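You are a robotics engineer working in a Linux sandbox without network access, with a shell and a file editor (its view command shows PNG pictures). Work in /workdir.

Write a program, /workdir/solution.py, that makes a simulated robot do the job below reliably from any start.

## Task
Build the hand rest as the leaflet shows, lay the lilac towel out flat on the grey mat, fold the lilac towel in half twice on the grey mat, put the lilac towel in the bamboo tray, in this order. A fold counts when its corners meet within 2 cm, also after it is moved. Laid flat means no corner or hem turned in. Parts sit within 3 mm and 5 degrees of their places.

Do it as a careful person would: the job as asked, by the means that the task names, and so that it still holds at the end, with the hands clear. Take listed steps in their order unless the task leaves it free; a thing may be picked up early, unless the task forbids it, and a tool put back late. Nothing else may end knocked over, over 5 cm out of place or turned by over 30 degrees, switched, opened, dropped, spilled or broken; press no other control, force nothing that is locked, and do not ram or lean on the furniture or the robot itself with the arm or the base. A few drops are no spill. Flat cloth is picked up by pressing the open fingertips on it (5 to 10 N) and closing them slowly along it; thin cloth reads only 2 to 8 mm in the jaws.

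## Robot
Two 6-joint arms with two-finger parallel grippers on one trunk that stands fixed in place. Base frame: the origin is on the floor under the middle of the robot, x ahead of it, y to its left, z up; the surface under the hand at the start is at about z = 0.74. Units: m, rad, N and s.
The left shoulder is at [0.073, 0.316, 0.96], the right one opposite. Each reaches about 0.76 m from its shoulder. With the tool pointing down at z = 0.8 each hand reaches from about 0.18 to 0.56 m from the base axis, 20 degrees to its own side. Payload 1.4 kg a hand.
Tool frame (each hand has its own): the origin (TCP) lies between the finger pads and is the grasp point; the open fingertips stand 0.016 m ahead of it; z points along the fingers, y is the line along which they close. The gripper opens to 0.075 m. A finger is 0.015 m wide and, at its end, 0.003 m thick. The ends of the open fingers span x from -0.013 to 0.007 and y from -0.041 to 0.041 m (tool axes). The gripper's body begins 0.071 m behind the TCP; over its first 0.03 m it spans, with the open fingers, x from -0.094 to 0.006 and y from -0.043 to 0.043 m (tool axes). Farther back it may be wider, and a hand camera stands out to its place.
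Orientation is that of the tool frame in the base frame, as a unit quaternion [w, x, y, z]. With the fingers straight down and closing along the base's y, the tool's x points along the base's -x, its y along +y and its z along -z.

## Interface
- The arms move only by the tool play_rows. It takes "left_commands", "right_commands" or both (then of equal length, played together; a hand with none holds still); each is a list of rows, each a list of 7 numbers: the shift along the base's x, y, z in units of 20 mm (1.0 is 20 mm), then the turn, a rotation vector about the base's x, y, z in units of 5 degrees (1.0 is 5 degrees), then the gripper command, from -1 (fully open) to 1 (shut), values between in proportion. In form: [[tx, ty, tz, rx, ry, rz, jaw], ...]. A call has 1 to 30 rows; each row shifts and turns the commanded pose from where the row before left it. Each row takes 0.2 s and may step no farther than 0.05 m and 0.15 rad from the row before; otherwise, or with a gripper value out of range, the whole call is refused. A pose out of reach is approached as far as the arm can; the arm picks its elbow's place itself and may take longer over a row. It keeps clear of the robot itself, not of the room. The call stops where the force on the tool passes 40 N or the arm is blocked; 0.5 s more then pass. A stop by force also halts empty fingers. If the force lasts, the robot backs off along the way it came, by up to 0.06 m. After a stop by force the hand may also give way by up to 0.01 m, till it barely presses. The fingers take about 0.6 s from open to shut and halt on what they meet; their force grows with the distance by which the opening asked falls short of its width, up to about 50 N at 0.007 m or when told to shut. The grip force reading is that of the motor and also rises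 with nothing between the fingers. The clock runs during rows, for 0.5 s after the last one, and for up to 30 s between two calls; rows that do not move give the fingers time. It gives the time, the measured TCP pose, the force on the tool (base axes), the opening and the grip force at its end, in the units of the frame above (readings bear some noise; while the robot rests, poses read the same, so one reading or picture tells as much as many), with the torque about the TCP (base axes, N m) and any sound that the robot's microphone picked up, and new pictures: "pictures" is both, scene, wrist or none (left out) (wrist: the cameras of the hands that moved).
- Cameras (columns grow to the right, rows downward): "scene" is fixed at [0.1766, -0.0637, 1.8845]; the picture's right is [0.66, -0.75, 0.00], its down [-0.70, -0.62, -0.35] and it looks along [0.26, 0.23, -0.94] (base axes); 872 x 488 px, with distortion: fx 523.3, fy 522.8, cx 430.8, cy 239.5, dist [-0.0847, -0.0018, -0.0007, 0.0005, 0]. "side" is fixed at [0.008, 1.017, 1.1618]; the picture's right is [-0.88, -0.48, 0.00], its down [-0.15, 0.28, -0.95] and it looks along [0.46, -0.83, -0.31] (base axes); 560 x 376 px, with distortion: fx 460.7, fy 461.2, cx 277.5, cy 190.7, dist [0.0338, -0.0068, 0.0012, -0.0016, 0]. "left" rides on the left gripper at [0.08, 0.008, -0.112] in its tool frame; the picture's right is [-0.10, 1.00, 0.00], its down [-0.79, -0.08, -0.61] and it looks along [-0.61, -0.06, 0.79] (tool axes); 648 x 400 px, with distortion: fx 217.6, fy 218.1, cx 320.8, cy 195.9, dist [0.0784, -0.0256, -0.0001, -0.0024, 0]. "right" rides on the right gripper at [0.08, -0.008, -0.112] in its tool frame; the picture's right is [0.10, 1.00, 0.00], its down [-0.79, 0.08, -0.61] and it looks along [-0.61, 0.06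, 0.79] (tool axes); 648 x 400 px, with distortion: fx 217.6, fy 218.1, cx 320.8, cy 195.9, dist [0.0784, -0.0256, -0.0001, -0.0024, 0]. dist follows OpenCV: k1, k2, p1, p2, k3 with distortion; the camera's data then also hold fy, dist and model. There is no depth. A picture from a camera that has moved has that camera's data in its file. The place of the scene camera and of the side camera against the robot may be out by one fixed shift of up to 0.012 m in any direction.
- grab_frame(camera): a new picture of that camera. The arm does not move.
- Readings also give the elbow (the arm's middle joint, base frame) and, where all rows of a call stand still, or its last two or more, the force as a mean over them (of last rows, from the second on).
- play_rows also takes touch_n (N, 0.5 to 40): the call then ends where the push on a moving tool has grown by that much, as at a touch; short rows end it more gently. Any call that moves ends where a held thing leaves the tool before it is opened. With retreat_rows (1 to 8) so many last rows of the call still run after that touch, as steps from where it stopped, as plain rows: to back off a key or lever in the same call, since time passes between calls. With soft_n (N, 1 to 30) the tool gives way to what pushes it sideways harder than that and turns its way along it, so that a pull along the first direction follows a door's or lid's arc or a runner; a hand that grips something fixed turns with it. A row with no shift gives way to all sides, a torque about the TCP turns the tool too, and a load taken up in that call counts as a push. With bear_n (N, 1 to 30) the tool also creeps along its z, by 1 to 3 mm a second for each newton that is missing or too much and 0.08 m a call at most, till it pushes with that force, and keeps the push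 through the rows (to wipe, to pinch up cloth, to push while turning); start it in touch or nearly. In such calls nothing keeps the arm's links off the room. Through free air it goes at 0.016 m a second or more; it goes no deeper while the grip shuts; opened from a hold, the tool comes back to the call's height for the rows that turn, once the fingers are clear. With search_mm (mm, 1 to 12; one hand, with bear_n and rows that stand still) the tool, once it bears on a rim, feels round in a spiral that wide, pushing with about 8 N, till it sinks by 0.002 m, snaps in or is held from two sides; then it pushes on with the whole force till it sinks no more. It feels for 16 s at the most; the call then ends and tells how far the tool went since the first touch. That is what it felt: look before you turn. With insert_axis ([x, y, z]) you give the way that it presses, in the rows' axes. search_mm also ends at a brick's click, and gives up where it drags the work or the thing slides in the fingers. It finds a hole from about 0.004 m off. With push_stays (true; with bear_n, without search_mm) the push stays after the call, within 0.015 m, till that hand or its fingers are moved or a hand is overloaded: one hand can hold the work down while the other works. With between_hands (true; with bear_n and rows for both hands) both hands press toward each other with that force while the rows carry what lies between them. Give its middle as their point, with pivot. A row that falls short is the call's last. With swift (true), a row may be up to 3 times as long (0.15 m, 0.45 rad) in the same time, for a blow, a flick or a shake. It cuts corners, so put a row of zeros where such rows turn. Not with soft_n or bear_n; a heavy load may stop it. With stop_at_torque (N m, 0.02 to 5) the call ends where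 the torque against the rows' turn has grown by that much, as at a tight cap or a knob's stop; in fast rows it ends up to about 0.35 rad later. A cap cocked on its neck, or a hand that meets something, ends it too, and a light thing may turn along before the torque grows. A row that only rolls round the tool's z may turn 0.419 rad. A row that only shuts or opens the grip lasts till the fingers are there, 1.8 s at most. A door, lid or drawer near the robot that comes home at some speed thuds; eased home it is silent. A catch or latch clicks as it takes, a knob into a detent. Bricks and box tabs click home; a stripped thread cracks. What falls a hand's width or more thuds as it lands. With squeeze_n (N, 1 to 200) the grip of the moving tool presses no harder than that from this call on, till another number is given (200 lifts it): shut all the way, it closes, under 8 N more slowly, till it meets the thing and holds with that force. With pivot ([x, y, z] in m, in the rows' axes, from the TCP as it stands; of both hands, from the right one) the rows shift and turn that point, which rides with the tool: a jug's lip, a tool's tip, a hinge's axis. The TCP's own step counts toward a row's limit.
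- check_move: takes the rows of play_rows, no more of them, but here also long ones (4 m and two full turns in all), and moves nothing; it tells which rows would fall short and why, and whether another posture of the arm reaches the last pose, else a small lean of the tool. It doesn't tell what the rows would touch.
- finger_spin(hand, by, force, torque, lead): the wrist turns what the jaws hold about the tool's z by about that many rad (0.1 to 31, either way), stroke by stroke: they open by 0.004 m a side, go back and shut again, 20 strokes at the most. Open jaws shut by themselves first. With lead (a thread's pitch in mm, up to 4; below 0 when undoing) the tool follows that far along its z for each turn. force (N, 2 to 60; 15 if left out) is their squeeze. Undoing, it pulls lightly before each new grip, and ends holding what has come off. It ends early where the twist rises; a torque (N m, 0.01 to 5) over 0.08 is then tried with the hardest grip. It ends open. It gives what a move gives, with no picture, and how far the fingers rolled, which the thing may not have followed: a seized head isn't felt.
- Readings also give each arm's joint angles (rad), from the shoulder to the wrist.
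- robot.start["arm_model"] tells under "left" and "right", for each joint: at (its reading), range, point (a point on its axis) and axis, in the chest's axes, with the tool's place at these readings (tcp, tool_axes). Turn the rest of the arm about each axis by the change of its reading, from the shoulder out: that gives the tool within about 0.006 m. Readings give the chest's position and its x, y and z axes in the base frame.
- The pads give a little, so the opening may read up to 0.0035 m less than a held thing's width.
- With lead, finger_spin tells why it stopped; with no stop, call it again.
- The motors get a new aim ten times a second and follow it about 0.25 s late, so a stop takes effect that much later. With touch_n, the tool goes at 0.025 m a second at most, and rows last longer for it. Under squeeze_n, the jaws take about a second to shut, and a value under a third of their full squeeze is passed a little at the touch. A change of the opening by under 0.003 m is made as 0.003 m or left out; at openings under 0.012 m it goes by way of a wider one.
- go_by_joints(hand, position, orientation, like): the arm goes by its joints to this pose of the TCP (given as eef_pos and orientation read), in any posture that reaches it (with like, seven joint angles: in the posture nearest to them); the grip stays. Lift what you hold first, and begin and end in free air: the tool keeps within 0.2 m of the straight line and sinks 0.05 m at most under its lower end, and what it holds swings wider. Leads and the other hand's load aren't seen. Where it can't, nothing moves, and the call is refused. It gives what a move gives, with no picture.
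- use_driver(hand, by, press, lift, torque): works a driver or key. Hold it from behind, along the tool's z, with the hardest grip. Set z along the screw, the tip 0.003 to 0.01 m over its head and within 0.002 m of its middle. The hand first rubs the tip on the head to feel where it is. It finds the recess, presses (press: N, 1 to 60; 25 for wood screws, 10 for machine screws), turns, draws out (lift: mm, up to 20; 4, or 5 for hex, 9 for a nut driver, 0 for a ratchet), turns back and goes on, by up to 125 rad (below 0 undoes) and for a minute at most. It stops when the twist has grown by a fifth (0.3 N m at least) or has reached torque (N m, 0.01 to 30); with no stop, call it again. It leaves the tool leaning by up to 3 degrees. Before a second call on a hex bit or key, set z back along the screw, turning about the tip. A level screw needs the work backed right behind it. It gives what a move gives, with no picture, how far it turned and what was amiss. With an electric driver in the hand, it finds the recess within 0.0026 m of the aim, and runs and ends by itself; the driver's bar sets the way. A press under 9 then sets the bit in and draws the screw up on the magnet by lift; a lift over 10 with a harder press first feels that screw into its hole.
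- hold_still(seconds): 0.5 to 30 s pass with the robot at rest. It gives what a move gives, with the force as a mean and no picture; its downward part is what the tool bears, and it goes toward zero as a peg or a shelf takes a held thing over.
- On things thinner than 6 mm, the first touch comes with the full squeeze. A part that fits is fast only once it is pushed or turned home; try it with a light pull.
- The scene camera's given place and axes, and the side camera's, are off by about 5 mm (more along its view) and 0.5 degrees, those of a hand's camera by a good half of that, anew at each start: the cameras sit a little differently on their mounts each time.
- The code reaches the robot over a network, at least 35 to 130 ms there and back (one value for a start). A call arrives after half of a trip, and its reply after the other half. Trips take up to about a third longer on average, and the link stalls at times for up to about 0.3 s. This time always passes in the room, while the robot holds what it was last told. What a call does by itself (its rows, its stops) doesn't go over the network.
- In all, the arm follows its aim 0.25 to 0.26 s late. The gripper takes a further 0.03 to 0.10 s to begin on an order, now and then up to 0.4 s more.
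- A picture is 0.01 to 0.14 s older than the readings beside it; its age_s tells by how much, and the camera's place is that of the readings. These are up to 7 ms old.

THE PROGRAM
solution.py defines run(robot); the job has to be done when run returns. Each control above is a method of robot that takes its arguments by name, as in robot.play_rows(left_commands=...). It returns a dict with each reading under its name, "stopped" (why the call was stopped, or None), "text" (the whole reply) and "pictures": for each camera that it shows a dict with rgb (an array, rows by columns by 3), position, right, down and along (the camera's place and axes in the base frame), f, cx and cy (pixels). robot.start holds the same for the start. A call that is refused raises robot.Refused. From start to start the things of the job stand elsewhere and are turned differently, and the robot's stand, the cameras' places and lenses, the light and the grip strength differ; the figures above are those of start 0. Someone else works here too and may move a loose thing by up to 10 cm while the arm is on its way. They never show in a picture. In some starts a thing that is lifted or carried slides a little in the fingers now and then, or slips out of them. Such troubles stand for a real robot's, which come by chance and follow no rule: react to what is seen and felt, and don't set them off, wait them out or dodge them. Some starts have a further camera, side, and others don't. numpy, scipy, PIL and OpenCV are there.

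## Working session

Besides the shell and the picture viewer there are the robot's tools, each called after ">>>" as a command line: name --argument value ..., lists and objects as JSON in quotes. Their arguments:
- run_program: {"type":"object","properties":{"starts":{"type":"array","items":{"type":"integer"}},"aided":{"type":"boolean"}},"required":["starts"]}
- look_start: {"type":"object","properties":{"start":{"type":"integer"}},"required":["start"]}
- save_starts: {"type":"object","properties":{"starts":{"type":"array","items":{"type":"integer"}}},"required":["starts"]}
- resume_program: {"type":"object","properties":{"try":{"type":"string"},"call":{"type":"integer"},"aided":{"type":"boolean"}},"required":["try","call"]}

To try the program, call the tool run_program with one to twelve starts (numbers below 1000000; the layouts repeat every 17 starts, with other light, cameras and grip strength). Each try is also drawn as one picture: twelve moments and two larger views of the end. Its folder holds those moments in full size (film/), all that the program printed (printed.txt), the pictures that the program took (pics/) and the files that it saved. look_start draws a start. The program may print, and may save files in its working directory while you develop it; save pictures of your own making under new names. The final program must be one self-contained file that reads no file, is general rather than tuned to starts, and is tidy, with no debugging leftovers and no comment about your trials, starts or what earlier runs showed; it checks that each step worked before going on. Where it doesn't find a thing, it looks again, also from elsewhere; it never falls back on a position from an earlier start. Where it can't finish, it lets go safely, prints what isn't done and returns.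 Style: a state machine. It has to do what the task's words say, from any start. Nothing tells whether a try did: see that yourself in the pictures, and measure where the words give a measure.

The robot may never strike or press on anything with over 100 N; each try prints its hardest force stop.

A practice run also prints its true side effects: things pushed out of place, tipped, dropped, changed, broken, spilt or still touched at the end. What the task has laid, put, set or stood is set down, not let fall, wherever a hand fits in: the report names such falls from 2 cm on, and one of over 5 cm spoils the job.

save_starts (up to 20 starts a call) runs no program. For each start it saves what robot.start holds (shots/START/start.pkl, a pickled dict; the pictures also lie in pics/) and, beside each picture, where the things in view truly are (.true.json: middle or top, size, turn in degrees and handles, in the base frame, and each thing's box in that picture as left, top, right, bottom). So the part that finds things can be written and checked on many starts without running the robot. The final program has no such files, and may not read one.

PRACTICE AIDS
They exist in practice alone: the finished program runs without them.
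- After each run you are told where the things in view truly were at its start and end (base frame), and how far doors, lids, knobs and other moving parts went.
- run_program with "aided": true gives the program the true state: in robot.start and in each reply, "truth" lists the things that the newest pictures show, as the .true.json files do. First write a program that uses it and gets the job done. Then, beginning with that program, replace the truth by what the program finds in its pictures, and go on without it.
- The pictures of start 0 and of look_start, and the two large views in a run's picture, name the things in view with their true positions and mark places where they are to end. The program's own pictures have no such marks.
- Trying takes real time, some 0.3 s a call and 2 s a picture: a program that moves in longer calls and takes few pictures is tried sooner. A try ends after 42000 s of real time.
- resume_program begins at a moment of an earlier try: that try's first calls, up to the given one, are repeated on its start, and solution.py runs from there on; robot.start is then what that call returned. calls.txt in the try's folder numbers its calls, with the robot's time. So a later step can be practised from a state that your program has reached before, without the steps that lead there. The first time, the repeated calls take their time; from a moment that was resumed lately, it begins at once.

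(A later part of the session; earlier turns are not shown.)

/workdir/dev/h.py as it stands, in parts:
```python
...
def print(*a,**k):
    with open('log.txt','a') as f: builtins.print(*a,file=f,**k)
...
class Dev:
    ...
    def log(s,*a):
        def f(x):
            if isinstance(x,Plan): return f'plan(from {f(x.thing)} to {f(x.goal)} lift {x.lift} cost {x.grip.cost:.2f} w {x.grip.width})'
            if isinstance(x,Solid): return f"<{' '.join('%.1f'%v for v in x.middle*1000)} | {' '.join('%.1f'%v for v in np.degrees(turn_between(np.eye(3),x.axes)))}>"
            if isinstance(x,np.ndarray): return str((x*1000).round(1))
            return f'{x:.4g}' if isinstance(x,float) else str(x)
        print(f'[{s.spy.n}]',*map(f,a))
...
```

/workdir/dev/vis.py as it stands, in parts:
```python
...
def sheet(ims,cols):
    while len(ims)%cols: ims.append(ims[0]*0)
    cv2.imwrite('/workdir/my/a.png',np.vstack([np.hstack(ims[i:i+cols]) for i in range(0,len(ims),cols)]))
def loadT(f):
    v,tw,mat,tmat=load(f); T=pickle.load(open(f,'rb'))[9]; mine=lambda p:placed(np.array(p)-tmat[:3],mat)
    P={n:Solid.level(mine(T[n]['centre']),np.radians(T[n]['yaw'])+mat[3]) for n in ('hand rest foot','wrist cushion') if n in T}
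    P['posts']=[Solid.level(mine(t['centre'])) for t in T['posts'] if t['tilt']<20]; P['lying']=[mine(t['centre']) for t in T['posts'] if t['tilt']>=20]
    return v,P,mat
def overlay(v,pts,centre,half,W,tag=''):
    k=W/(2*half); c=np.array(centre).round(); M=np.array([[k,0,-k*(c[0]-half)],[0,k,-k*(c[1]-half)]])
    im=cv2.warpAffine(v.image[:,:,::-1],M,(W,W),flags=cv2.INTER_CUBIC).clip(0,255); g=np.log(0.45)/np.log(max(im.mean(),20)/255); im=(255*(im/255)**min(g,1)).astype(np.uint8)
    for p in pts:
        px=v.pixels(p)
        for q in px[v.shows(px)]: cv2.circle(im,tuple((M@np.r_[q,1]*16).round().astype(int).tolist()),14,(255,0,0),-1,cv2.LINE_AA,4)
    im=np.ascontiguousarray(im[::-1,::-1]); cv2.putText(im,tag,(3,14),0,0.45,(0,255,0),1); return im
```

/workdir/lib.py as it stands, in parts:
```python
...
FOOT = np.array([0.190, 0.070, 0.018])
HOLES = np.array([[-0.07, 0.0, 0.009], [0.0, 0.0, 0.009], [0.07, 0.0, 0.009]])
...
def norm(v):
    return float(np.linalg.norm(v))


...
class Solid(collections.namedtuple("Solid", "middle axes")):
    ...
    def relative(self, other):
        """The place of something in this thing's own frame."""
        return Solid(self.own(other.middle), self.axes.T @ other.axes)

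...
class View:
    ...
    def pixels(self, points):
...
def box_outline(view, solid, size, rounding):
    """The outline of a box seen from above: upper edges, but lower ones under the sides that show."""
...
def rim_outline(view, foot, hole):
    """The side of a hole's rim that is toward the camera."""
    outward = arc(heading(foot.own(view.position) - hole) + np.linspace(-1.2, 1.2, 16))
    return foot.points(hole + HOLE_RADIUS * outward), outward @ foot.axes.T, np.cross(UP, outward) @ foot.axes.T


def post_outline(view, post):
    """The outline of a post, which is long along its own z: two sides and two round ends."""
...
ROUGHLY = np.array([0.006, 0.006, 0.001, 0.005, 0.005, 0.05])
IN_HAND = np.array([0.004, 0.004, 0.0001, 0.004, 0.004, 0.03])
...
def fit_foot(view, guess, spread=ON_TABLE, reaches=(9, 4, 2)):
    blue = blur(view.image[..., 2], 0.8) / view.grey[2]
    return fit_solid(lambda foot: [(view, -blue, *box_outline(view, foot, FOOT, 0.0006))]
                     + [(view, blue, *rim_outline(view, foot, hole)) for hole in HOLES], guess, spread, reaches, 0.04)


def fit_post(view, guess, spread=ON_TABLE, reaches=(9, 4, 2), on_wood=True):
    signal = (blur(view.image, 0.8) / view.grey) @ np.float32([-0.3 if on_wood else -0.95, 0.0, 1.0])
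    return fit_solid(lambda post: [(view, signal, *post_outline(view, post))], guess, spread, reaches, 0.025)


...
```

>>> run_program --starts '[0,1,3,4,5,6,7,8,9,12,15,16]' --aided true

```text
start 0: the program ran to its end; ended at 255 s after 184 calls; force stops 0; side effects: none; picture: runs/026_start0/film.png
truly, at the start (base frame, m): hand rest foot middle [0.501, 0.342, 0.75], turned -159.0 degrees; wrist cushion middle [0.499, 0.481, 0.76], turned -3.0 degrees; gold post middle [0.276, 0.423, 0.772], turned 84.0 degrees; gold post middle [0.305, 0.332, 0.772], turned -16.0 degrees; gold post middle [0.288, 0.472, 0.772], turned -135.0 degrees; lilac towel middle [0.339, -0.218, 0.76], its own corners [[0.403, -0.126, 0.743], [0.368, -0.259, 0.743], [0.385, -0.331, 0.743], [0.221, -0.157, 0.749]], 36% lying open; grey mat top [0.412, 0.1, 0.741], turned -90.0 degrees; tray top [0.577, -0.23, 0.745], turned -90.0 degrees; bamboo tray middle [0.577, -0.23, 0.752], turned -90.0 degrees
truly, at the end (base frame, m): hand rest foot middle [0.379, 0.604, 0.749], turned -159.0 degrees; wrist cushion middle [0.379, 0.603, 0.821], turned 21.0 degrees; gold post middle [0.379, 0.603, 0.779], turned 98.0 degrees; gold post middle [0.314, 0.579, 0.779], turned 25.0 degrees; gold post middle [0.445, 0.629, 0.779], turned -130.0 degrees; lilac towel middle [0.339, -0.218, 0.76], its own corners [[0.403, -0.126, 0.743], [0.368, -0.259, 0.743], [0.385, -0.331, 0.743], [0.221, -0.157, 0.749]], 36% lying open; grey mat top [0.412, 0.1, 0.741], turned -90.0 degrees; tray top [0.577, -0.23, 0.745], turned -90.0 degrees

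start 1: the program ran to its end; ended at 352 s after 249 calls; force stops 0; side effects: none; picture: runs/026_start1/film.png
truly, at the start (base frame, m): hand rest foot middle [0.505, 0.261, 0.75], turned -171.0 degrees; wrist cushion middle [0.525, 0.435, 0.76], turned 7.0 degrees; gold post middle [0.376, 0.37, 0.772], turned -170.0 degrees; gold post middle [0.597, 0.348, 0.772], turned 2.0 degrees; gold post middle [0.32, 0.334, 0.772], turned 140.0 degrees; lilac towel middle [0.421, -0.288, 0.761], its own corners [[0.495, -0.207, 0.743], [0.45, -0.32, 0.742], [0.476, -0.394, 0.754], [0.302, -0.215, 0.749]], 32% lying open; grey mat top [0.512, 0.05, 0.741], turned -90.0 degrees; tray top [0.677, -0.28, 0.745], turned -90.0 degrees
truly, at the end (base frame, m): hand rest foot middle [0.424, 0.559, 0.749], turned -141.0 degrees; wrist cushion middle [0.425, 0.559, 0.821], turned 38.0 degrees; gold post middle [0.479, 0.603, 0.779], turned 124.0 degrees; gold post middle [0.369, 0.515, 0.779], turned 89.0 degrees; gold post middle [0.424, 0.559, 0.779], turned 173.0 degrees; lilac towel middle [0.421, -0.288, 0.761], its own corners [[0.495, -0.207, 0.743], [0.45, -0.32, 0.742], [0.476, -0.394, 0.754], [0.302, -0.215, 0.749]], 32% lying open; grey mat top [0.512, 0.05, 0.741], turned -90.0 degrees; tray top [0.677, -0.28, 0.745], turned -90.0 degrees

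start 3: the program ran to its end; ended at 272 s after 208 calls; force stops 0; side effects: none; picture: runs/026_start3/film.png
truly, at the start (base frame, m): hand rest foot middle [0.641, 0.435, 0.749], turned 78.0 degrees; wrist cushion middle [0.494, 0.513, 0.76], turned 64.0 degrees; gold post middle [0.383, 0.397, 0.772], turned -6.0 degrees; gold post middle [0.342, 0.414, 0.772], turned 12.0 degrees; gold post middle [0.388, 0.564, 0.772], turned -144.0 degrees; lilac towel middle [0.442, -0.239, 0.759], its own corners [[0.511, -0.144, 0.743], [0.48, -0.274, 0.743], [0.515, -0.323, 0.746], [0.297, -0.2, 0.75]], 35% lying open; grey mat top [0.512, 0.1, 0.741], turned -90.0 degrees; tray top [0.677, -0.23, 0.745], turned -90.0 degrees
truly, at the end (base frame, m): hand rest foot middle [0.464, 0.468, 0.749], turned 169.0 degrees; wrist cushion middle [0.464, 0.467, 0.821], turned -11.0 degrees; gold post middle [0.533, 0.455, 0.779], turned 12.0 degrees; gold post middle [0.396, 0.481, 0.779], turned 17.0 degrees; gold post middle [0.464, 0.468, 0.779], turned -162.0 degrees; lilac towel middle [0.442, -0.239, 0.759], its own corners [[0.511, -0.144, 0.743], [0.48, -0.274, 0.743], [0.515, -0.323, 0.746], [0.297, -0.2, 0.75]], 35% lying open; grey mat top [0.512, 0.1, 0.741], turned -90.0 degrees; tray top [0.677, -0.23, 0.745], turned -90.0 degrees

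start 4: the program ran to its end; ended at 208 s after 171 calls; force stops 0; side effects: none; picture: runs/026_start4/film.png
truly, at the start (base frame, m): hand rest foot middle [0.438, 0.254, 0.749], turned 3.0 degrees; wrist cushion middle [0.497, 0.426, 0.76], turned 62.0 degrees; gold post middle [0.285, 0.263, 0.772], turned -144.0 degrees; gold post middle [0.32, 0.411, 0.772], turned -6.0 degrees; gold post middle [0.262, 0.48, 0.772], turned 33.0 degrees; lilac towel middle [0.353, -0.375, 0.76], its own corners [[0.427, -0.286, 0.743], [0.387, -0.411, 0.743], [0.424, -0.462, 0.746], [0.212, -0.331, 0.751]], 34% lying open; grey mat top [0.412, 0.0, 0.741], turned -90.0 degrees; tray top [0.577, -0.33, 0.745], turned -90.0 degrees; leaflet middle [0.74, 0.274, 0.873], turned -83.0 degrees
truly, at the end (base frame, m): hand rest foot middle [0.41, 0.539, 0.749], turned 33.0 degrees; wrist cushion middle [0.41, 0.538, 0.821], turned 32.0 degrees; gold post middle [0.351, 0.501, 0.779], turned -96.0 degrees; gold post middle [0.469, 0.577, 0.779], turned 4.0 degrees; gold post middle [0.41, 0.539, 0.779], turned 25.0 degrees; lilac towel middle [0.353, -0.375, 0.76], its own corners [[0.427, -0.286, 0.743], [0.387, -0.411, 0.743], [0.424, -0.462, 0.746], [0.212, -0.331, 0.751]], 34% lying open; grey mat top [0.412, 0.0, 0.741], turned -90.0 degrees; tray top [0.577, -0.33, 0.745], turned -90.0 degrees

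start 5: the program ran to its end; ended at 239 s after 178 calls; force stops 0; side effects: none; picture: runs/026_start5/film.png
truly, at the start (base frame, m): hand rest foot middle [0.508, 0.223, 0.75], turned -34.0 degrees; wrist cushion middle [0.545, 0.417, 0.76], turned 38.0 degrees; gold post middle [0.297, 0.236, 0.772], turned -71.0 degrees; gold post middle [0.324, 0.344, 0.772], turned -22.0 degrees; gold post middle [0.38, 0.306, 0.772], turned 90.0 degrees; lilac towel middle [0.369, -0.29, 0.759], its own corners [[0.456, -0.215, 0.743], [0.41, -0.335, 0.743], [0.414, -0.399, 0.747], [0.248, -0.214, 0.748]], 35% lying open; grey mat top [0.462, 0.0, 0.741], turned -90.0 degrees; tray top [0.627, -0.33, 0.745], turned -90.0 degrees; bamboo tray middle [0.627, -0.33, 0.752], turned -90.0 degrees
truly, at the end (base frame, m): hand rest foot middle [0.4, 0.456, 0.749], turned 26.0 degrees; wrist cushion middle [0.401, 0.455, 0.821], turned 26.0 degrees; gold post middle [0.338, 0.425, 0.779], turned -29.0 degrees; gold post middle [0.464, 0.486, 0.779], turned -6.0 degrees; gold post middle [0.401, 0.456, 0.779], turned 115.0 degrees; lilac towel middle [0.369, -0.29, 0.759], its own corners [[0.456, -0.215, 0.743], [0.41, -0.335, 0.743], [0.414, -0.399, 0.747], [0.248, -0.214, 0.748]], 35% lying open; grey mat top [0.462, 0.0, 0.741], turned -90.0 degrees; tray top [0.627, -0.33, 0.745], turned -90.0 degrees

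start 6: the program ran to its end; ended at 937 s after 809 calls; force stops 0; side effects: none; picture: runs/026_start6/film.png
truly, at the start (base frame, m): hand rest foot middle [0.553, 0.252, 0.75], turned 123.0 degrees; wrist cushion middle [0.565, 0.485, 0.76], turned 18.0 degrees; gold post middle [0.395, 0.343, 0.772], turned 165.0 degrees; gold post middle [0.336, 0.367, 0.772], turned -79.0 degrees; gold post middle [0.376, 0.445, 0.772], turned 54.0 degrees; lilac towel middle [0.381, -0.246, 0.76], its own corners [[0.458, -0.172, 0.744], [0.412, -0.275, 0.742], [0.43, -0.348, 0.749], [0.272, -0.162, 0.749]], 32% lying open; grey mat top [0.462, 0.05, 0.741], turned -90.0 degrees; tray top [0.627, -0.28, 0.745], turned -90.0 degrees
truly, at the end (base frame, m): hand rest foot middle [0.376, 0.554, 0.749], turned -147.0 degrees; wrist cushion middle [0.588, 0.489, 0.76], turned 0.0 degrees; gold post middle [0.318, 0.516, 0.779], turned -161.0 degrees; gold post middle [0.377, 0.554, 0.779], turned -52.0 degrees; gold post middle [0.435, 0.593, 0.779], turned 32.0 degrees; lilac towel middle [0.381, -0.246, 0.76], its own corners [[0.458, -0.172, 0.744], [0.412, -0.275, 0.742], [0.43, -0.348, 0.749], [0.272, -0.162, 0.749]], 32% lying open; grey mat top [0.462, 0.05, 0.741], turned -90.0 degrees; tray top [0.627, -0.28, 0.745], turned -90.0 degrees; leaflet middle [0.83, 0.171, 0.873], turned -94.0 degrees

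start 7: the program ran to its end; ended at 221 s after 152 calls; force stops 0; side effects: none; picture: runs/026_start7/film.png
truly, at the start (base frame, m): hand rest foot middle [0.443, 0.247, 0.749], turned -165.0 degrees; wrist cushion middle [0.509, 0.427, 0.76], turned 13.0 degrees; gold post middle [0.282, 0.334, 0.772], turned 173.0 degrees; gold post middle [0.312, 0.422, 0.772], turned 31.0 degrees; gold post middle [0.301, 0.253, 0.772], turned -93.0 degrees; lilac towel middle [0.416, -0.357, 0.761], its own corners [[0.507, -0.294, 0.743], [0.453, -0.402, 0.743], [0.451, -0.466, 0.748], [0.314, -0.263, 0.75]], 32% lying open; grey mat top [0.462, 0.0, 0.741], turned -90.0 degrees; tray top [0.627, -0.33, 0.745], turned -90.0 degrees
truly, at the end (base frame, m): hand rest foot middle [0.446, 0.312, 0.749], turned 180.0 degrees; wrist cushion middle [0.446, 0.312, 0.821], turned 0.0 degrees; gold post middle [0.447, 0.312, 0.779], turned 166.0 degrees; gold post middle [0.377, 0.313, 0.779], turned 10.0 degrees; gold post middle [0.516, 0.312, 0.779], turned -79.0 degrees; lilac towel middle [0.416, -0.357, 0.761], its own corners [[0.507, -0.294, 0.743], [0.453, -0.402, 0.743], [0.451, -0.466, 0.748], [0.314, -0.263, 0.75]], 32% lying open; grey mat top [0.462, 0.0, 0.741], turned -90.0 degrees; tray top [0.627, -0.33, 0.745], turned -90.0 degrees

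start 8: the program ran to its end; ended at 456 s after 366 calls; force stops 0; side effects: none; picture: runs/026_start8/film.png
truly, at the start (base frame, m): hand rest foot middle [0.546, 0.151, 0.75], turned -97.0 degrees; wrist cushion middle [0.565, 0.325, 0.76], turned 173.0 degrees; gold post middle [0.353, 0.402, 0.772], turned -68.0 degrees; gold post middle [0.61, 0.404, 0.772], turned 33.0 degrees; gold post middle [0.43, 0.191, 0.772], turned 13.0 degrees; lilac towel middle [0.386, -0.367, 0.76], its own corners [[0.453, -0.279, 0.743], [0.421, -0.407, 0.743], [0.447, -0.472, 0.743], [0.269, -0.305, 0.749]], 33% lying open; grey mat top [0.462, -0.05, 0.741], turned -90.0 degrees; tray top [0.627, -0.38, 0.745], turned -90.0 degrees
truly, at the end (base frame, m): hand rest foot middle [0.434, 0.502, 0.749], turned -7.0 degrees; wrist cushion middle [0.435, 0.502, 0.821], turned 173.0 degrees; gold post middle [0.504, 0.493, 0.779], turned -68.0 degrees; gold post middle [0.365, 0.511, 0.779], turned 59.0 degrees; gold post middle [0.435, 0.502, 0.779], turned 58.0 degrees; lilac towel middle [0.386, -0.367, 0.76], its own corners [[0.453, -0.279, 0.743], [0.421, -0.407, 0.743], [0.447, -0.472, 0.743], [0.269, -0.305, 0.749]], 33% lying open; grey mat top [0.462, -0.05, 0.741], turned -90.0 degrees; tray top [0.627, -0.38, 0.745], turned -90.0 degrees

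start 9: the program ran to its end; ended at 245 s after 193 calls; force stops 0; side effects: none; picture: runs/026_start9/film.png
truly, at the start (base frame, m): hand rest foot middle [0.358, 0.209, 0.75], turned -142.0 degrees; wrist cushion middle [0.518, 0.466, 0.76], turned -54.0 degrees; gold post middle [0.486, 0.254, 0.772], turned 67.0 degrees; gold post middle [0.331, 0.426, 0.772], turned -113.0 degrees; gold post middle [0.549, 0.217, 0.772], turned 18.0 degrees; lilac towel middle [0.331, -0.374, 0.76], its own corners [[0.396, -0.282, 0.743], [0.375, -0.415, 0.742], [0.401, -0.467, 0.744], [0.184, -0.339, 0.748]], 37% lying open; grey mat top [0.412, 0.0, 0.741], turned -90.0 degrees; tray top [0.577, -0.33, 0.745], turned -90.0 degrees
truly, at the end (base frame, m): hand rest foot middle [0.365, 0.349, 0.749], turned -173.0 degrees; wrist cushion middle [0.366, 0.348, 0.821], turned 7.0 degrees; gold post middle [0.296, 0.34, 0.779], turned 81.0 degrees; gold post middle [0.435, 0.357, 0.779], turned -129.0 degrees; gold post middle [0.366, 0.349, 0.779], turned -60.0 degrees; lilac towel middle [0.331, -0.374, 0.76], its own corners [[0.396, -0.282, 0.743], [0.375, -0.415, 0.742], [0.401, -0.467, 0.744], [0.184, -0.339, 0.748]], 37% lying open; grey mat top [0.412, 0.0, 0.741], turned -90.0 degrees; tray top [0.577, -0.33, 0.745], turned -90.0 degrees

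start 12: the program ran to its end; ended at 219 s after 156 calls; force stops 0; side effects: none; picture: runs/026_start12/film.png
truly, at the start (base frame, m): hand rest foot middle [0.419, 0.344, 0.749], turned 5.0 degrees; wrist cushion middle [0.409, 0.523, 0.76], turned 23.0 degrees; gold post middle [0.406, 0.256, 0.772], turned -168.0 degrees; gold post middle [0.286, 0.349, 0.772], turned -92.0 degrees; gold post middle [0.505, 0.264, 0.772], turned 27.0 degrees; lilac towel middle [0.383, -0.278, 0.759], its own corners [[0.479, -0.212, 0.745], [0.421, -0.321, 0.743], [0.403, -0.403, 0.743], [0.287, -0.179, 0.75]], 36% lying open; grey mat top [0.462, 0.05, 0.741], turned -90.0 degrees; tray top [0.627, -0.28, 0.745], turned -90.0 degrees; bamboo tray middle [0.627, -0.28, 0.752], turned -90.0 degrees
truly, at the end (base frame, m): hand rest foot middle [0.488, 0.397, 0.749], turned 3.0 degrees; wrist cushion middle [0.487, 0.396, 0.821], turned 3.0 degrees; gold post middle [0.558, 0.4, 0.779], turned -149.0 degrees; gold post middle [0.487, 0.397, 0.779], turned -92.0 degrees; gold post middle [0.417, 0.394, 0.779], turned 46.0 degrees; lilac towel middle [0.383, -0.278, 0.759], its own corners [[0.479, -0.212, 0.745], [0.421, -0.321, 0.743], [0.403, -0.403, 0.743], [0.287, -0.179, 0.75]], 36% lying open; grey mat top [0.462, 0.05, 0.741], turned -90.0 degrees; tray top [0.627, -0.28, 0.745], turned -90.0 degrees

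start 15: the program ran to its end; ended at 320 s after 234 calls; force stops 0; side effects: none; picture: runs/026_start15/film.png
truly, at the start (base frame, m): hand rest foot middle [0.577, 0.367, 0.75], turned 45.0 degrees; wrist cushion middle [0.411, 0.507, 0.76], turned 1.0 degrees; gold post middle [0.421, 0.426, 0.772], turned -106.0 degrees; gold post middle [0.339, 0.568, 0.772], turned 125.0 degrees; gold post middle [0.347, 0.389, 0.772], turned -55.0 degrees; lilac towel middle [0.451, -0.23, 0.761], its own corners [[0.549, -0.17, 0.743], [0.489, -0.274, 0.743], [0.484, -0.34, 0.75], [0.357, -0.132, 0.75]], 30% lying open; grey mat top [0.512, 0.15, 0.741], turned -90.0 degrees; tray top [0.677, -0.18, 0.745], turned -90.0 degrees
truly, at the end (base frame, m): hand rest foot middle [0.418, 0.523, 0.749], turned 30.0 degrees; wrist cushion middle [0.418, 0.522, 0.821], turned 30.0 degrees; gold post middle [0.418, 0.523, 0.779], turned -93.0 degrees; gold post middle [0.479, 0.558, 0.779], turned 113.0 degrees; gold post middle [0.357, 0.487, 0.779], turned -41.0 degrees; lilac towel middle [0.451, -0.23, 0.761], its own corners [[0.549, -0.17, 0.743], [0.489, -0.274, 0.743], [0.484, -0.34, 0.75], [0.357, -0.132, 0.75]], 30% lying open; grey mat top [0.512, 0.15, 0.741], turned -90.0 degrees; tray top [0.677, -0.18, 0.745], turned -90.0 degrees

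start 16: the program ran to its end; ended at 481 s after 404 calls; force stops 0; side effects: none; picture: runs/026_start16/film.png
truly, at the start (base frame, m): hand rest foot middle [0.55, 0.405, 0.749], turned -6.0 degrees; wrist cushion middle [0.522, 0.624, 0.76], turned -84.0 degrees; gold post middle [0.317, 0.486, 0.772], turned 125.0 degrees; gold post middle [0.415, 0.543, 0.772], turned -125.0 degrees; gold post middle [0.361, 0.43, 0.772], turned -21.0 degrees; lilac towel middle [0.385, -0.184, 0.76], its own corners [[0.463, -0.1, 0.743], [0.417, -0.221, 0.742], [0.448, -0.274, 0.746], [0.255, -0.127, 0.749]], 34% lying open; grey mat top [0.462, 0.15, 0.741], turned -90.0 degrees; tray top [0.627, -0.18, 0.745], turned -90.0 degrees
truly, at the end (base frame, m): hand rest foot middle [0.338, 0.634, 0.749], turned 54.0 degrees; wrist cushion middle [0.538, 0.627, 0.76], turned -91.0 degrees; gold post middle [0.338, 0.634, 0.779], turned 139.0 degrees; gold post middle [0.379, 0.691, 0.779], turned 163.0 degrees; gold post middle [0.297, 0.577, 0.779], turned 6.0 degrees; lilac towel middle [0.385, -0.184, 0.76], its own corners [[0.463, -0.1, 0.743], [0.417, -0.221, 0.742], [0.448, -0.274, 0.746], [0.255, -0.127, 0.749]], 34% lying open; grey mat top [0.462, 0.15, 0.741], turned -90.0 degrees; tray top [0.627, -0.18, 0.745], turned -90.0 degrees; leaflet middle [0.832, 0.398, 0.873], turned -97.0 degrees
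```

```bash
cd /workdir; for k in 0 1 3 4 5 6 7 8 9 12 15 16; do echo "$k: $(grep -E "TROUBLE|\] rim|\] pressed" runs/026_start$k/log.txt | sed -E 's/^\[[0-9]+\] //' | awk '{if($1=="rim")printf "R%.0f ",$2*1000; else if($1=="pressed") printf "%.0f ",$2*1000; else printf "[%s] ",$0}' | sed 's/TROUBLE the //g' | cut -c1-330)"; done; echo; grep -n -A24 -m1 "\] cushion <" runs/026_start6/log.txt | cut -c1-175 | sed -E 's/\([0-9]+ [0-9]+ [0-9]+ t[0-9]+\)//g'
```

```text
0: R3 -3 [[83 t=125.1 real=131] pressed   l p=[440 632 785] w=21.0 f=[-1  0 15]] R3 -4 [[110 t=161.7 real=170] pressed   l p=[371 604 784] w=21.0 f=[ 1  0 13]] R3 -2 [[136 t=197.0 real=210] pressed   l p=[306 578 786] w=21.0 f=[ 1  1 15]] R-0 6 [[170 t=238.5 real=262] pressed   l p=[375 606 819] w=50.0 f=[0 0 6]] -5 [[180 t=248.9 r
1: R-5 -3 [[84 t=127.2 real=131] pressed   l p=[467 605 776] w=21.0 f=[ 2  0 15]] [post is not in the hand] R-8 -4 [[124 t=184.0 real=189] pressed   l p=[409 559 774] w=21.0 f=[ 1  1 13]] [post was stopped on its way] [post is not in the hand] R-1 -4 [[203 t=299.1 real=304] pressed   l p=[357 518 780] w=21.0 f=[ 1  1 14]] R3 7 [[23
3: R1 -4 [[60 t=92.6 real=97] pressed   l p=[533 470 782] w=21.1 f=[-1  0 13]] R2 -3 [[87 t=130.3 real=138] pressed   l p=[461 483 782] w=21.1 f=[ 2  0 15]] R1 8 [[115 t=166.8 real=179] pressed   l p=[396 494 792] w=21.1 f=[0 0 7]] 9 [[122 t=173.3 real=189] pressed   l p=[395 494 793] w=21.1 f=[0 0 6]] 8 [[130 t=180.8 real=200] pre
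4: R6 -3 [[48 t=64.0 real=71] pressed   l p=[446 571 788] w=21.0 f=[-1 -1 14]] R3 -3 [[78 t=100.6 real=113] pressed   l p=[386 532 784] w=21.0 f=[ 3  1 14]] R5 -3 [[108 t=138.6 real=155] pressed   l p=[326 494 786] w=21.0 f=[ 1  0 15]] [cushion is not where it was] R-3 7 [[148 t=185.7 real=214] pressed   l p=[386 529 818] w=50.4 f=
5: R5 -4 [[80 t=115.5 real=120] pressed   l p=[452 480 783] w=21.1 f=[ 1  1 14]] R3 -3 [[109 t=152.7 real=160] pressed   l p=[390 450 785] w=21.0 f=[ 2  1 15]] R3 -3 [[140 t=191.6 real=204] pressed   l p=[326 420 786] w=21.0 f=[ 0  0 15]] R2 -5 [[174 t=231.8 real=257] pressed   l p=[394 450 806] w=55.5 f=[-1  0 14]] 
6: R-1 -4 [[83 t=129.6 real=128] pressed   l p=[441 592 783] w=21.1 f=[ 1  0 13]] R-1 -3 [[109 t=165.7 real=168] pressed   l p=[385 551 779] w=21.0 f=[ 2  2 15]] R-1 -3 [[136 t=202.0 real=208] pressed   l p=[327 513 782] w=20.8 f=[ 1  1 15]] R0 8 [[170 t=243.3 real=258] pressed   l p=[390 554 814] w=50.3 f=[-1 -1  7]] 8 [[179 t=251
7: [post is not in the hand] R3 -3 [[59 t=91.4 real=97] pressed   l p=[522 314 783] w=21.0 f=[ 2  0 13]] R2 -3 [[87 t=131.0 real=139] pressed   l p=[454 314 784] w=20.8 f=[ 2  1 15]] R3 -3 [[115 t=169.5 real=181] pressed   l p=[387 315 787] w=21.0 f=[ 1  0 15]] R-1 -5 [[148 t=212.6 real=236] pressed   l p=[454 312 803] w=50.6 f=[ 3
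8: R0 -4 [[82 t=126.2 real=127] pressed   l p=[494 512 781] w=21.1 f=[ 1  0 14]] R-1 -3 [[109 t=166.3 real=173] pressed   l p=[358 530 783] w=21.1 f=[-4 -2 16]] R-1 -4 [[136 t=205.6 real=219] pressed   l p=[422 520 778] w=21.1 f=[ 2  1 15]] R-0 8 [[166 t=243.8 real=266] pressed   l p=[426 519 815] w=50.4 f=[1 0 6]] 7 [[176 t=252.5 
9: R2 -3 [[46 t=64.1 real=68] pressed   l p=[425 342 783] w=21.1 f=[ 2  1 15]] R-1 -2 [[74 t=102.0 real=111] pressed   l p=[289 324 783] w=20.7 f=[ 0  0 15]] [post is not in the hand] R-1 -3 [[120 t=166.4 real=175] pressed   l p=[357 334 779] w=20.7 f=[ 2  1 15]] R-1 7 [[154 t=207.5 real=224] pressed   l p=[356 331 813] w=50.7 f=[0
12: [foot is not where it was] R0 -3 [[56 t=87.2 real=94] pressed   l p=[409 400 780] w=20.9 f=[ 2  0 15]] R4 -4 [[89 t=129.1 real=138] pressed   l p=[548 408 785] w=20.9 f=[ 1  0 13]] R4 -4 [[116 t=166.8 real=181] pressed   l p=[476 404 782] w=20.9 f=[ 1  0 14]] R-0 -5 [[152 t=211.8 real=237] pressed   l p=[472 402 805] w=55.5 f=[ 
15: R1 -4 [[100 t=157.0 real=160] pressed   l p=[490 565 781] w=21.0 f=[ 1  0 15]] R0 -3 [[128 t=194.9 real=203] pressed   l p=[430 529 780] w=21.0 f=[ 1  1 13]] R1 -3 [[156 t=232.3 real=245] pressed   l p=[370 493 782] w=20.7 f=[ 0  0 15]] R-1 7 [[191 t=276.9 real=298] pressed   l p=[430 526 813] w=50.5 f=[0 0 5]] 6 [[201 t=286.0 r
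16: R-4 10 [[79 t=119.2 real=121] pressed   l p=[366 711 792] w=21.0 f=[1 0 7]] 10 [[89 t=128.2 real=132] pressed   l p=[364 712 792] w=21.0 f=[1 0 7]] 10 [[98 t=136.0 real=143] pressed   l p=[363 710 792] w=21.0 f=[1 0 6]] -3 [[109 t=147.1 real=158] pressed   l p=[356 715 779] w=21.0 f=[ 2  0 14]] R-4 -3 [[136 t=183.5 real=202] pre

49:[145] cushion <565.6 481.3 759.4 | 0.0 0.0 17.9> 0.6782 plan(from <578.1 483.9 760.0 | 0.0 0.0 17.3> to <387.9 552.5 823.5 | 0.0 -0.0 33.0> lift 0.09 cost 0.30 w 0.053)
50-[153 t=224.6 real=229] took   l p=[567 482 744] w=50.4 f=[-2  0  0]
51-     T  st foot(388 552 749 y-147 t0) cushion(577 482 760 y18 t0)   
52-[156 t=228.6 real=235] carried   l p=[383 561 839] w=50.3 f=[ 2  2 -2]
53-     T  st foot(388 552 749 y-147 t0) cushion(390 563 854 y33 t1)   
54-[160] rim 0.00046
55-[162] over <1.5 1.0 0.0 | -0.0 -0.0 2.2> 0.3725
56-[163 t=235.4 real=248] over   l p=[389 554 825] w=50.3 f=[ 0  0 -3]
57-     T  st foot(388 552 749 y-147 t0) cushion(395 557 840 y33 t0)   
58-[169] pressed 0.007622 [1.1 0.9 7.6]
59-[170 t=243.3 real=258] pressed   l p=[390 554 814] w=50.3 f=[-1 -1  7]
60-     T  st foot(388 552 749 y-147 t0) cushion(398 556 832 y31 t0)   
61-[172] over <0.9 -0.1 0.0 | -0.0 -0.0 0.1> 0.3962
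62-[173 t=244.6 real=261] over   l p=[389 552 824] w=50.3 f=[ 0  1 -1]
63-     T  st foot(388 552 749 y-147 t0) cushion(396 555 840 y31 t1)   
64-[178] pressed 0.007651 [1.9 2.1 7.7]
65-[179 t=251.4 real=271] pressed   l p=[391 555 815] w=50.3 f=[0 0 7]
66-     T  st foot(388 552 749 y-147 t0) cushion(399 557 832 y31 t0)   
67-[181] over <0.6 -0.0 0.0 | 0.0 -0.0 -0.1> 0.4151
68-[182 t=252.8 real=275] over   l p=[388 552 824] w=50.3 f=[ 0 -1 -3]
69-     T  st foot(388 552 749 y-147 t0) cushion(395 554 840 y31 t1)   
70-[186] pressed 0.00735 [3.9 2.8 7.3]
71-[187 t=258.4 real=284] pressed   l p=[393 556 814] w=50.3 f=[-1 -1  7]
72-     T  st foot(388 552 749 y-147 t0) cushion(401 558 832 y30 t0)   
73-[189] over <-0.1 0.1 -0.0 | 0.0 -0.0 0.2> 0.3962
```

```bash
cd /workdir && cat > dev/s_a.py <<'EOF'
import sys,re,glob,numpy as np
for d in sorted(glob.glob(f'/workdir/runs/{sys.argv[1]}_start*'),key=lambda s:int(s.split('start')[-1])):
    out=[]; L=open(d+'/log.txt').read().split('\n')
    for i,l in enumerate(L):
        if m:=re.match(r'\[\d+\] rim (\S+)',l): out.append('R%.0f'%(float(m[1])*1000))
        elif m:=re.match(r'\[\d+\] pressed (\S+)',l): out.append('%.0f'%(float(m[1])*1000))
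        elif l.startswith('TROUBLE'): out.append('['+l[12:]+']')
        elif m:=re.match(r'\[\d+\] cushion <(\S+) (\S+) \S+ \| \S+ \S+ (\S+)> (\S+)',l):
            t=[re.search(r'cushion\((\d+) (\d+) \d+ y(\S+)',x) for x in L[i:i+4]]; t=[x for x in t if x]
            if t: out.append('C(%.0f,%.0f,y%.0f s%.2f)'%(float(m[1])-int(t[0][1]),float(m[2])-int(t[0][2]),(float(m[3])-float(t[0][3])+90)%180-90,float(m[4])))
        elif 'stood' in l: out.append('STOOD')
    print(d.split('start')[-1],' '.join(out)[:420])
EOF
python3 dev/s_a.py 026; ls runs/026_start6/pics | sed -n 1,200p | grep png | tr '\n' ' ' | cut -c1-700; grep -n "^14[3-6] " runs/026_start6/calls.txt
```

```text
0 R3 -3 R3 -4 R3 -2 C(1,2,y0 s0.57) R-0 6 -5
1 R-5 -3 [post is not in the hand] R-8 -4 [post was stopped on its way] [post is not in the hand] STOOD R-1 -4 C(-4,-4,y1 s0.90) R3 7 -4
3 C(-1,-1,y0 s0.93) R1 -4 R2 -3 R1 8 9 8 -3 C(-4,0,y-0 s0.80) R-1 7 6 7 -5
4 R6 -3 R3 -3 R5 -3 [cushion is not where it was] C(5,7,y-0 s0.51) R-3 7 7 -5
5 R5 -4 R3 -3 R3 -3 C(1,3,y-0 s1.00) R2 -5
6 R-1 -4 R-1 -3 R-1 -3 C(-11,-1,y-0 s0.68) R0 8 8 7 8 7 7 [cushion would not go home] C(-11,-2,y0 s0.65) R3 8 7 7 7 7 7 [cushion would not go home] C(-13,-1,y0 s0.57) R6 8 8 8 7 8 8 [cushion would not go home] C(-12,-0,y-0 s0.71) R3 7 7 7 7 7 7 [cushion would not go home] C(-12,-0,y-1 s0.67) R2 8 8 8 8 8 8 [cushion would not go home] C(-11,-0,y-0 s0.82) R5 8 8 7 8 8 7 [cushion would not go home] C(-13,2,y-0 s0.59) R5 8
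7 [post is not in the hand] R3 -3 R2 -3 R3 -3 C(-1,3,y-1 s1.00) R-1 -5
8 R0 -4 R-1 -3 R-1 -4 C(-4,2,y0 s1.00) R-0 8 7 8 8 8 7 [cushion would not go home] C(-4,1,y0 s0.99) R1 7 7 8 6 6 7 [cushion would not go home] C(-4,1,y-0 s1.00) R3 8 8 8 8 -4
9 R2 -3 R-1 -2 [post is not in the hand] R-1 -3 C(-4,7,y0 s1.00) R-1 7 8 8 7 -4
12 [foot is not where it was] R0 -3 R4 -4 R4 -4 C(3,5,y0 s0.92) R-0 -5
15 C(-4,4,y0 s1.00) R1 -4 R0 -3 R1 -3 C(1,-0,y-0 s0.54) R-1 7 6 7 7 -5
16 R-4 10 10 10 -3 R-4 -3 R-3 9 8 8 -3 [cushion is not where it was] [cushion is not where it was] [cushion is not where it was] [cushion is not where it was] C(-2,-16,y-1 s0.54) R12 7 7 7 7 7 7 [cushion would not go home] [cushion is not where it was] [cushion is not where it was] C(2,-20,y-1 s0.54) R6 7 7 7 6 6 6 [cushion would not go home]
000_left.png 000_right.png 000_scene.png 000_side.png 003_scene.png 005_left.png 008_left.png 010_left.png 013_left.png 015_left.png 017_left.png 020_left.png 022_left.png 027_right.png 029_right.png 031_right.png 034_right.png 036_right.png 038_right.png 041_right.png 043_right.png 046_scene.png 049_left.png 058_left.png 062_left.png 070_scene.png 072_left.png 081_left.png 092_left.png 094_left.png 101_left.png 105_scene.png 107_left.png 112_left.png 121_left.png 122_left.png 130_left.png 135_scene.png 137_left.png 145_left.png 153_left.png 154_left.png 160_left.png 165_scene.png 167_left.png 168_left.png 170_left.png 179_left.png 182_left.png 189_left.png 190_left.png 197_left.png 200_left
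143:143 212.2 s grab_frame
144:144 215.4 s play_rows
145:145 215.6 s grab_frame
146:146 216.8 s play_rows
```

```bash
cd /workdir && cat > dev/s_c.py <<'EOF'
import sys,re,glob,numpy as np
for d in sorted(glob.glob(f'/workdir/runs/{sys.argv[1]}_start*'),key=lambda s:int(s.split('start')[-1])):
    out=[];op=[]; L=open(d+'/log.txt').read().split('\n')
    for i,l in enumerate(L):
        if m:=re.match(r'\[\d+ t=.*(pressed|over) .* w=(\S+)',l):
            f=re.search(r'foot\((\d+) (\d+) \d+ y(\S+)',L[i+1]); 
            if not f: continue
            F=np.array([int(f[1]),int(f[2])]); a=np.arctan2(F[1]-300,F[0]-60); y=np.radians(float(f[3])); y=a+(y-a+np.pi/2)%np.pi-np.pi/2; R=np.array([[np.cos(y),-np.sin(y)],[np.sin(y),np.cos(y)]])
            if float(m[2])>40 and m[1]=='pressed':
                c=re.search(r'cushion\((\d+) (\d+) (\d+) y(\S+) t(\d+)',L[i+1]); e=(np.array([int(c[1]),int(c[2])])-F)@R
                out.append('(%.0f,%.0f,y%.0f,z%s)'%(*e,(float(c[4])-float(f[3])+90)%180-90,c[3][1:]))
            elif m[1]=='pressed':
                for p in re.findall(r' \((\d+) (\d+) (\d+) t',L[i+1]):
                    if int(p[2])>785:
                        e=(np.array([int(p[0]),int(p[1])])-F)@R; op.append('P(%.0f,%.0f)'%((e[0]+35)%70-35,e[1]))
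    print(d.split('start')[-1],' '.join(op),' '.join(out[:7]))
EOF
python3 dev/s_c.py 026; python3 - <<'EOF'
import cv2,numpy as np
ims=[cv2.imread(f)[::-1,::-1][:,150:500] for f in ['/workdir/runs/026_start6/pics/170_left.png','/workdir/runs/026_start6/pics/179_left.png','/workdir/runs/026_start6/pics/167_left.png']]
cv2.imwrite('/workdir/my/a.png',np.hstack(ims))
EOF
```

```text
0  (-1,0,y0,z31) (-1,-2,y0,z21)
1  (3,-1,y-1,z31) (0,0,y-1,z21)
3 P(5,2) P(4,1) P(6,3) (2,-1,y0,z31) (2,-1,y-1,z30) (3,-3,y0,z32) (-1,-1,y0,z21)
4  (-6,-1,y0,z32) (-5,-2,y-1,z32) (-1,-0,y-1,z21)
5  (0,-1,y0,z21)
6  (11,-2,y-2,z32) (12,-2,y-2,z32) (14,-2,y-3,z32) (8,-3,y-3,z32) (11,1,y-3,z32) (11,-3,y-2,z32) (10,-2,y-3,z32)
7  (0,-1,y0,z21)
8  (3,-3,y0,z32) (4,-3,y0,z32) (7,-4,y-1,z32) (1,-3,y0,z32) (5,-1,y-1,z32) (5,-5,y0,z32) (4,-1,y-3,z32)
9  (4,-3,y0,z32) (4,-3,y0,z32) (7,-5,y0,z32) (3,-3,y0,z31) (2,-1,y0,z21)
12  (-2,-1,y0,z21)
15  (-1,-4,y0,z32) (-1,-3,y0,z31) (2,-3,y0,z31) (-4,-5,y0,z32) (-1,-2,y0,z21)
16 P(1,-9) P(-0,-7) P(-1,-7) P(7,-3) P(7,-1) P(8,-2) (13,-1,y-3,z32) (13,-3,y-3,z32) (15,-4,y-3,z32) (10,-4,y-3,z32) (14,-0,y-3,z32) (13,-6,y-3,z32) (25,-3,y-3,z32)
```

View /workdir/my/a.png

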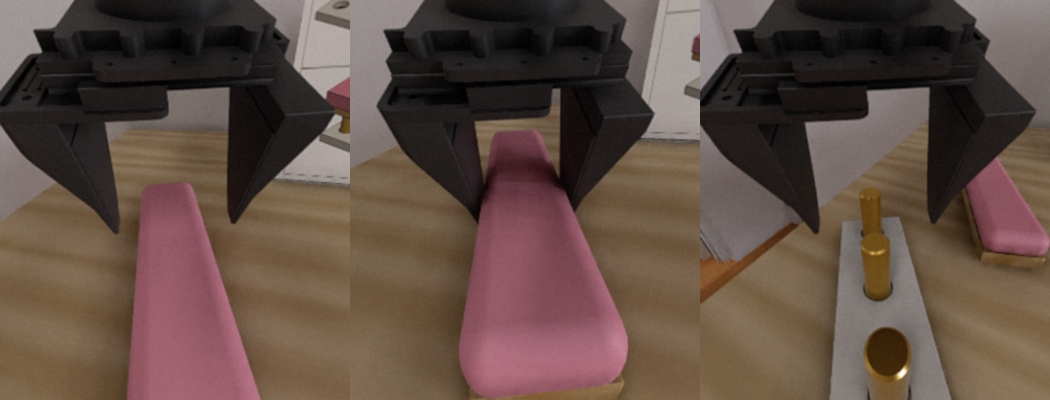

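```bash
cd /workdir && cat > dev/t_hp.py <<'EOF'
from vis import *
ims=[]
A=sorted(glob.glob('runs/026_start16/*over*.pkl')); B=sorted(glob.glob('runs/026_start3/*over*.pkl'))
for f in [A[0],A[1],A[5],B[2]]:
    v,P,mat=loadT(f)
    p=min(P['posts'],key=lambda p:norm(v.pixels(p.middle)-[324,190]))
    q,sh=fit_post(v,p,IN_HAND,on_wood=False); ft,s2=fit_foot(v,P['hand rest foot'],ROUGHLY)
    print(f,p.middle,(p.relative(q).middle*1000).round(1),sh,(ft.middle-P['hand rest foot'].middle)*1000,s2)
    ims.append(overlay(v,[post_outline(v,q)[0],box_outline(v,ft,FOOT,0.0006)[0]]+[rim_outline(v,ft,h)[0] for h in HOLES],v.pixels(p.middle)-[0,20],80,400,'fit'))
sheet(ims,4)
EOF
python3 dev/t_hp.py; grep -E "\] (over|rim|post) " runs/026_start16/log.txt | head -14 | cut -c1-150;  grep -E "\] (over|rim|post) " runs/026_start3/log.txt | sed -n 7,12p | cut -c1-150
```

```text
runs/026_start16/s06_over_left.pkl [0.375 0.712 0.798] [-7.6  1.8 -0. ] 0.6875 [-0.372 -4.689 -5.808] 0.4968944099378882
runs/026_start16/s08_over_left.pkl [0.376 0.705 0.795] [-9.4  3.  -0. ] 0.7096774193548387 [-3.016 -3.501 -5.943] 0.5
runs/026_start16/s20_over_left.pkl [0.29  0.599 0.798] [-6.3 -2.1 -0. ] 0.7272727272727273 [-1.591  2.287 -0.639] 0.391304347826087
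runs/026_start3/s16_over_left.pkl [0.401 0.491 0.802] [-4.1  2.5 -0. ] 0.696969696969697 [ 1.841  2.816 -1.291] 0.5877192982456141
[56] post <397.7 563.8 772.4 | -0.0 -0.1 0.0> plan(from <404.9 562.8 772.5 | 0.0 0.0 37.3> to <368.6 712.4 780.0 | 0.0 0.0 -36.8> lift 0.035 cost 0.00
[70] rim -0.003505
[72] over <328.0 649.9 743.3 | 0.4 -0.7 54.7> 0.5168 <1.3 -1.0 -4.8 | -0.0 0.0 0.0>
[73 t=112.8 real=113] over   l p=[367 715 800] w=21.0 f=[-1 -1 -1]
[81] over <325.6 651.0 741.9 | 0.0 -0.2 54.6> 0.5157 <0.7 -0.1 -2.1 | -0.0 0.0 -0.0>
[82 t=120.5 real=124] over   l p=[366 710 798] w=21.0 f=[ 1  1 -1]
[91] over <325.7 651.4 741.6 | -0.1 -0.0 54.6> 0.522 <0.6 0.9 -0.5 | -0.0 0.0 0.0>
[92 t=129.5 real=136] over   l p=[364 711 798] w=21.0 f=[-2 -2 -1]
[100] over <324.9 651.4 741.2 | -0.1 -0.0 54.7> 0.525 <0.5 -0.9 -0.4 | -0.0 0.0 -0.0>
[101 t=137.3 real=147] over   l p=[365 711 801] w=21.0 f=[-2 -2 -1]
[115] post <302.0 508.5 772.4 | -0.0 -0.0 0.0> plan(from <308.9 508.8 772.5 | 0.0 0.0 40.0> to <327.7 655.2 780.0 | 0.0 0.0 53.0> lift 0.035 cost 0.00
[127] rim -0.003563
[129] over <322.0 652.8 743.0 | 0.3 -0.3 53.7> 0.73 <-0.7 -0.4 -6.0 | -0.0 0.0 -0.0>
[130 t=175.5 real=192] over   l p=[327 653 799] w=21.0 f=[ 0  0 -1]
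[79] over <464.7 483.1 745.7 | -0.5 -0.1 168.8> 0.9839 <0.9 1.8 -3.3 | 0.0 0.0 0.0>
[80 t=121.0 real=127] over   l p=[464 480 805] w=21.3 f=[-3 -1 -1]
[93] post <338.9 427.1 772.4 | -0.0 -0.0 0.0> plan(from <345.0 428.4 772.5 | 0.0 0.0 24.3> to <397.1 493.1 780.0 | 0.0 0.0 29.8> lift 0.035 cost 0.00 
[105] rim 0.001157
[107] over <467.8 482.3 748.2 | -0.0 -0.0 168.9> 0.7204 <-0.2 0.5 -0.8 | -0.0 0.0 -0.0>
[108 t=158.7 real=170] over   l p=[395 493 804] w=21.1 f=[-1 -1 -1]
```

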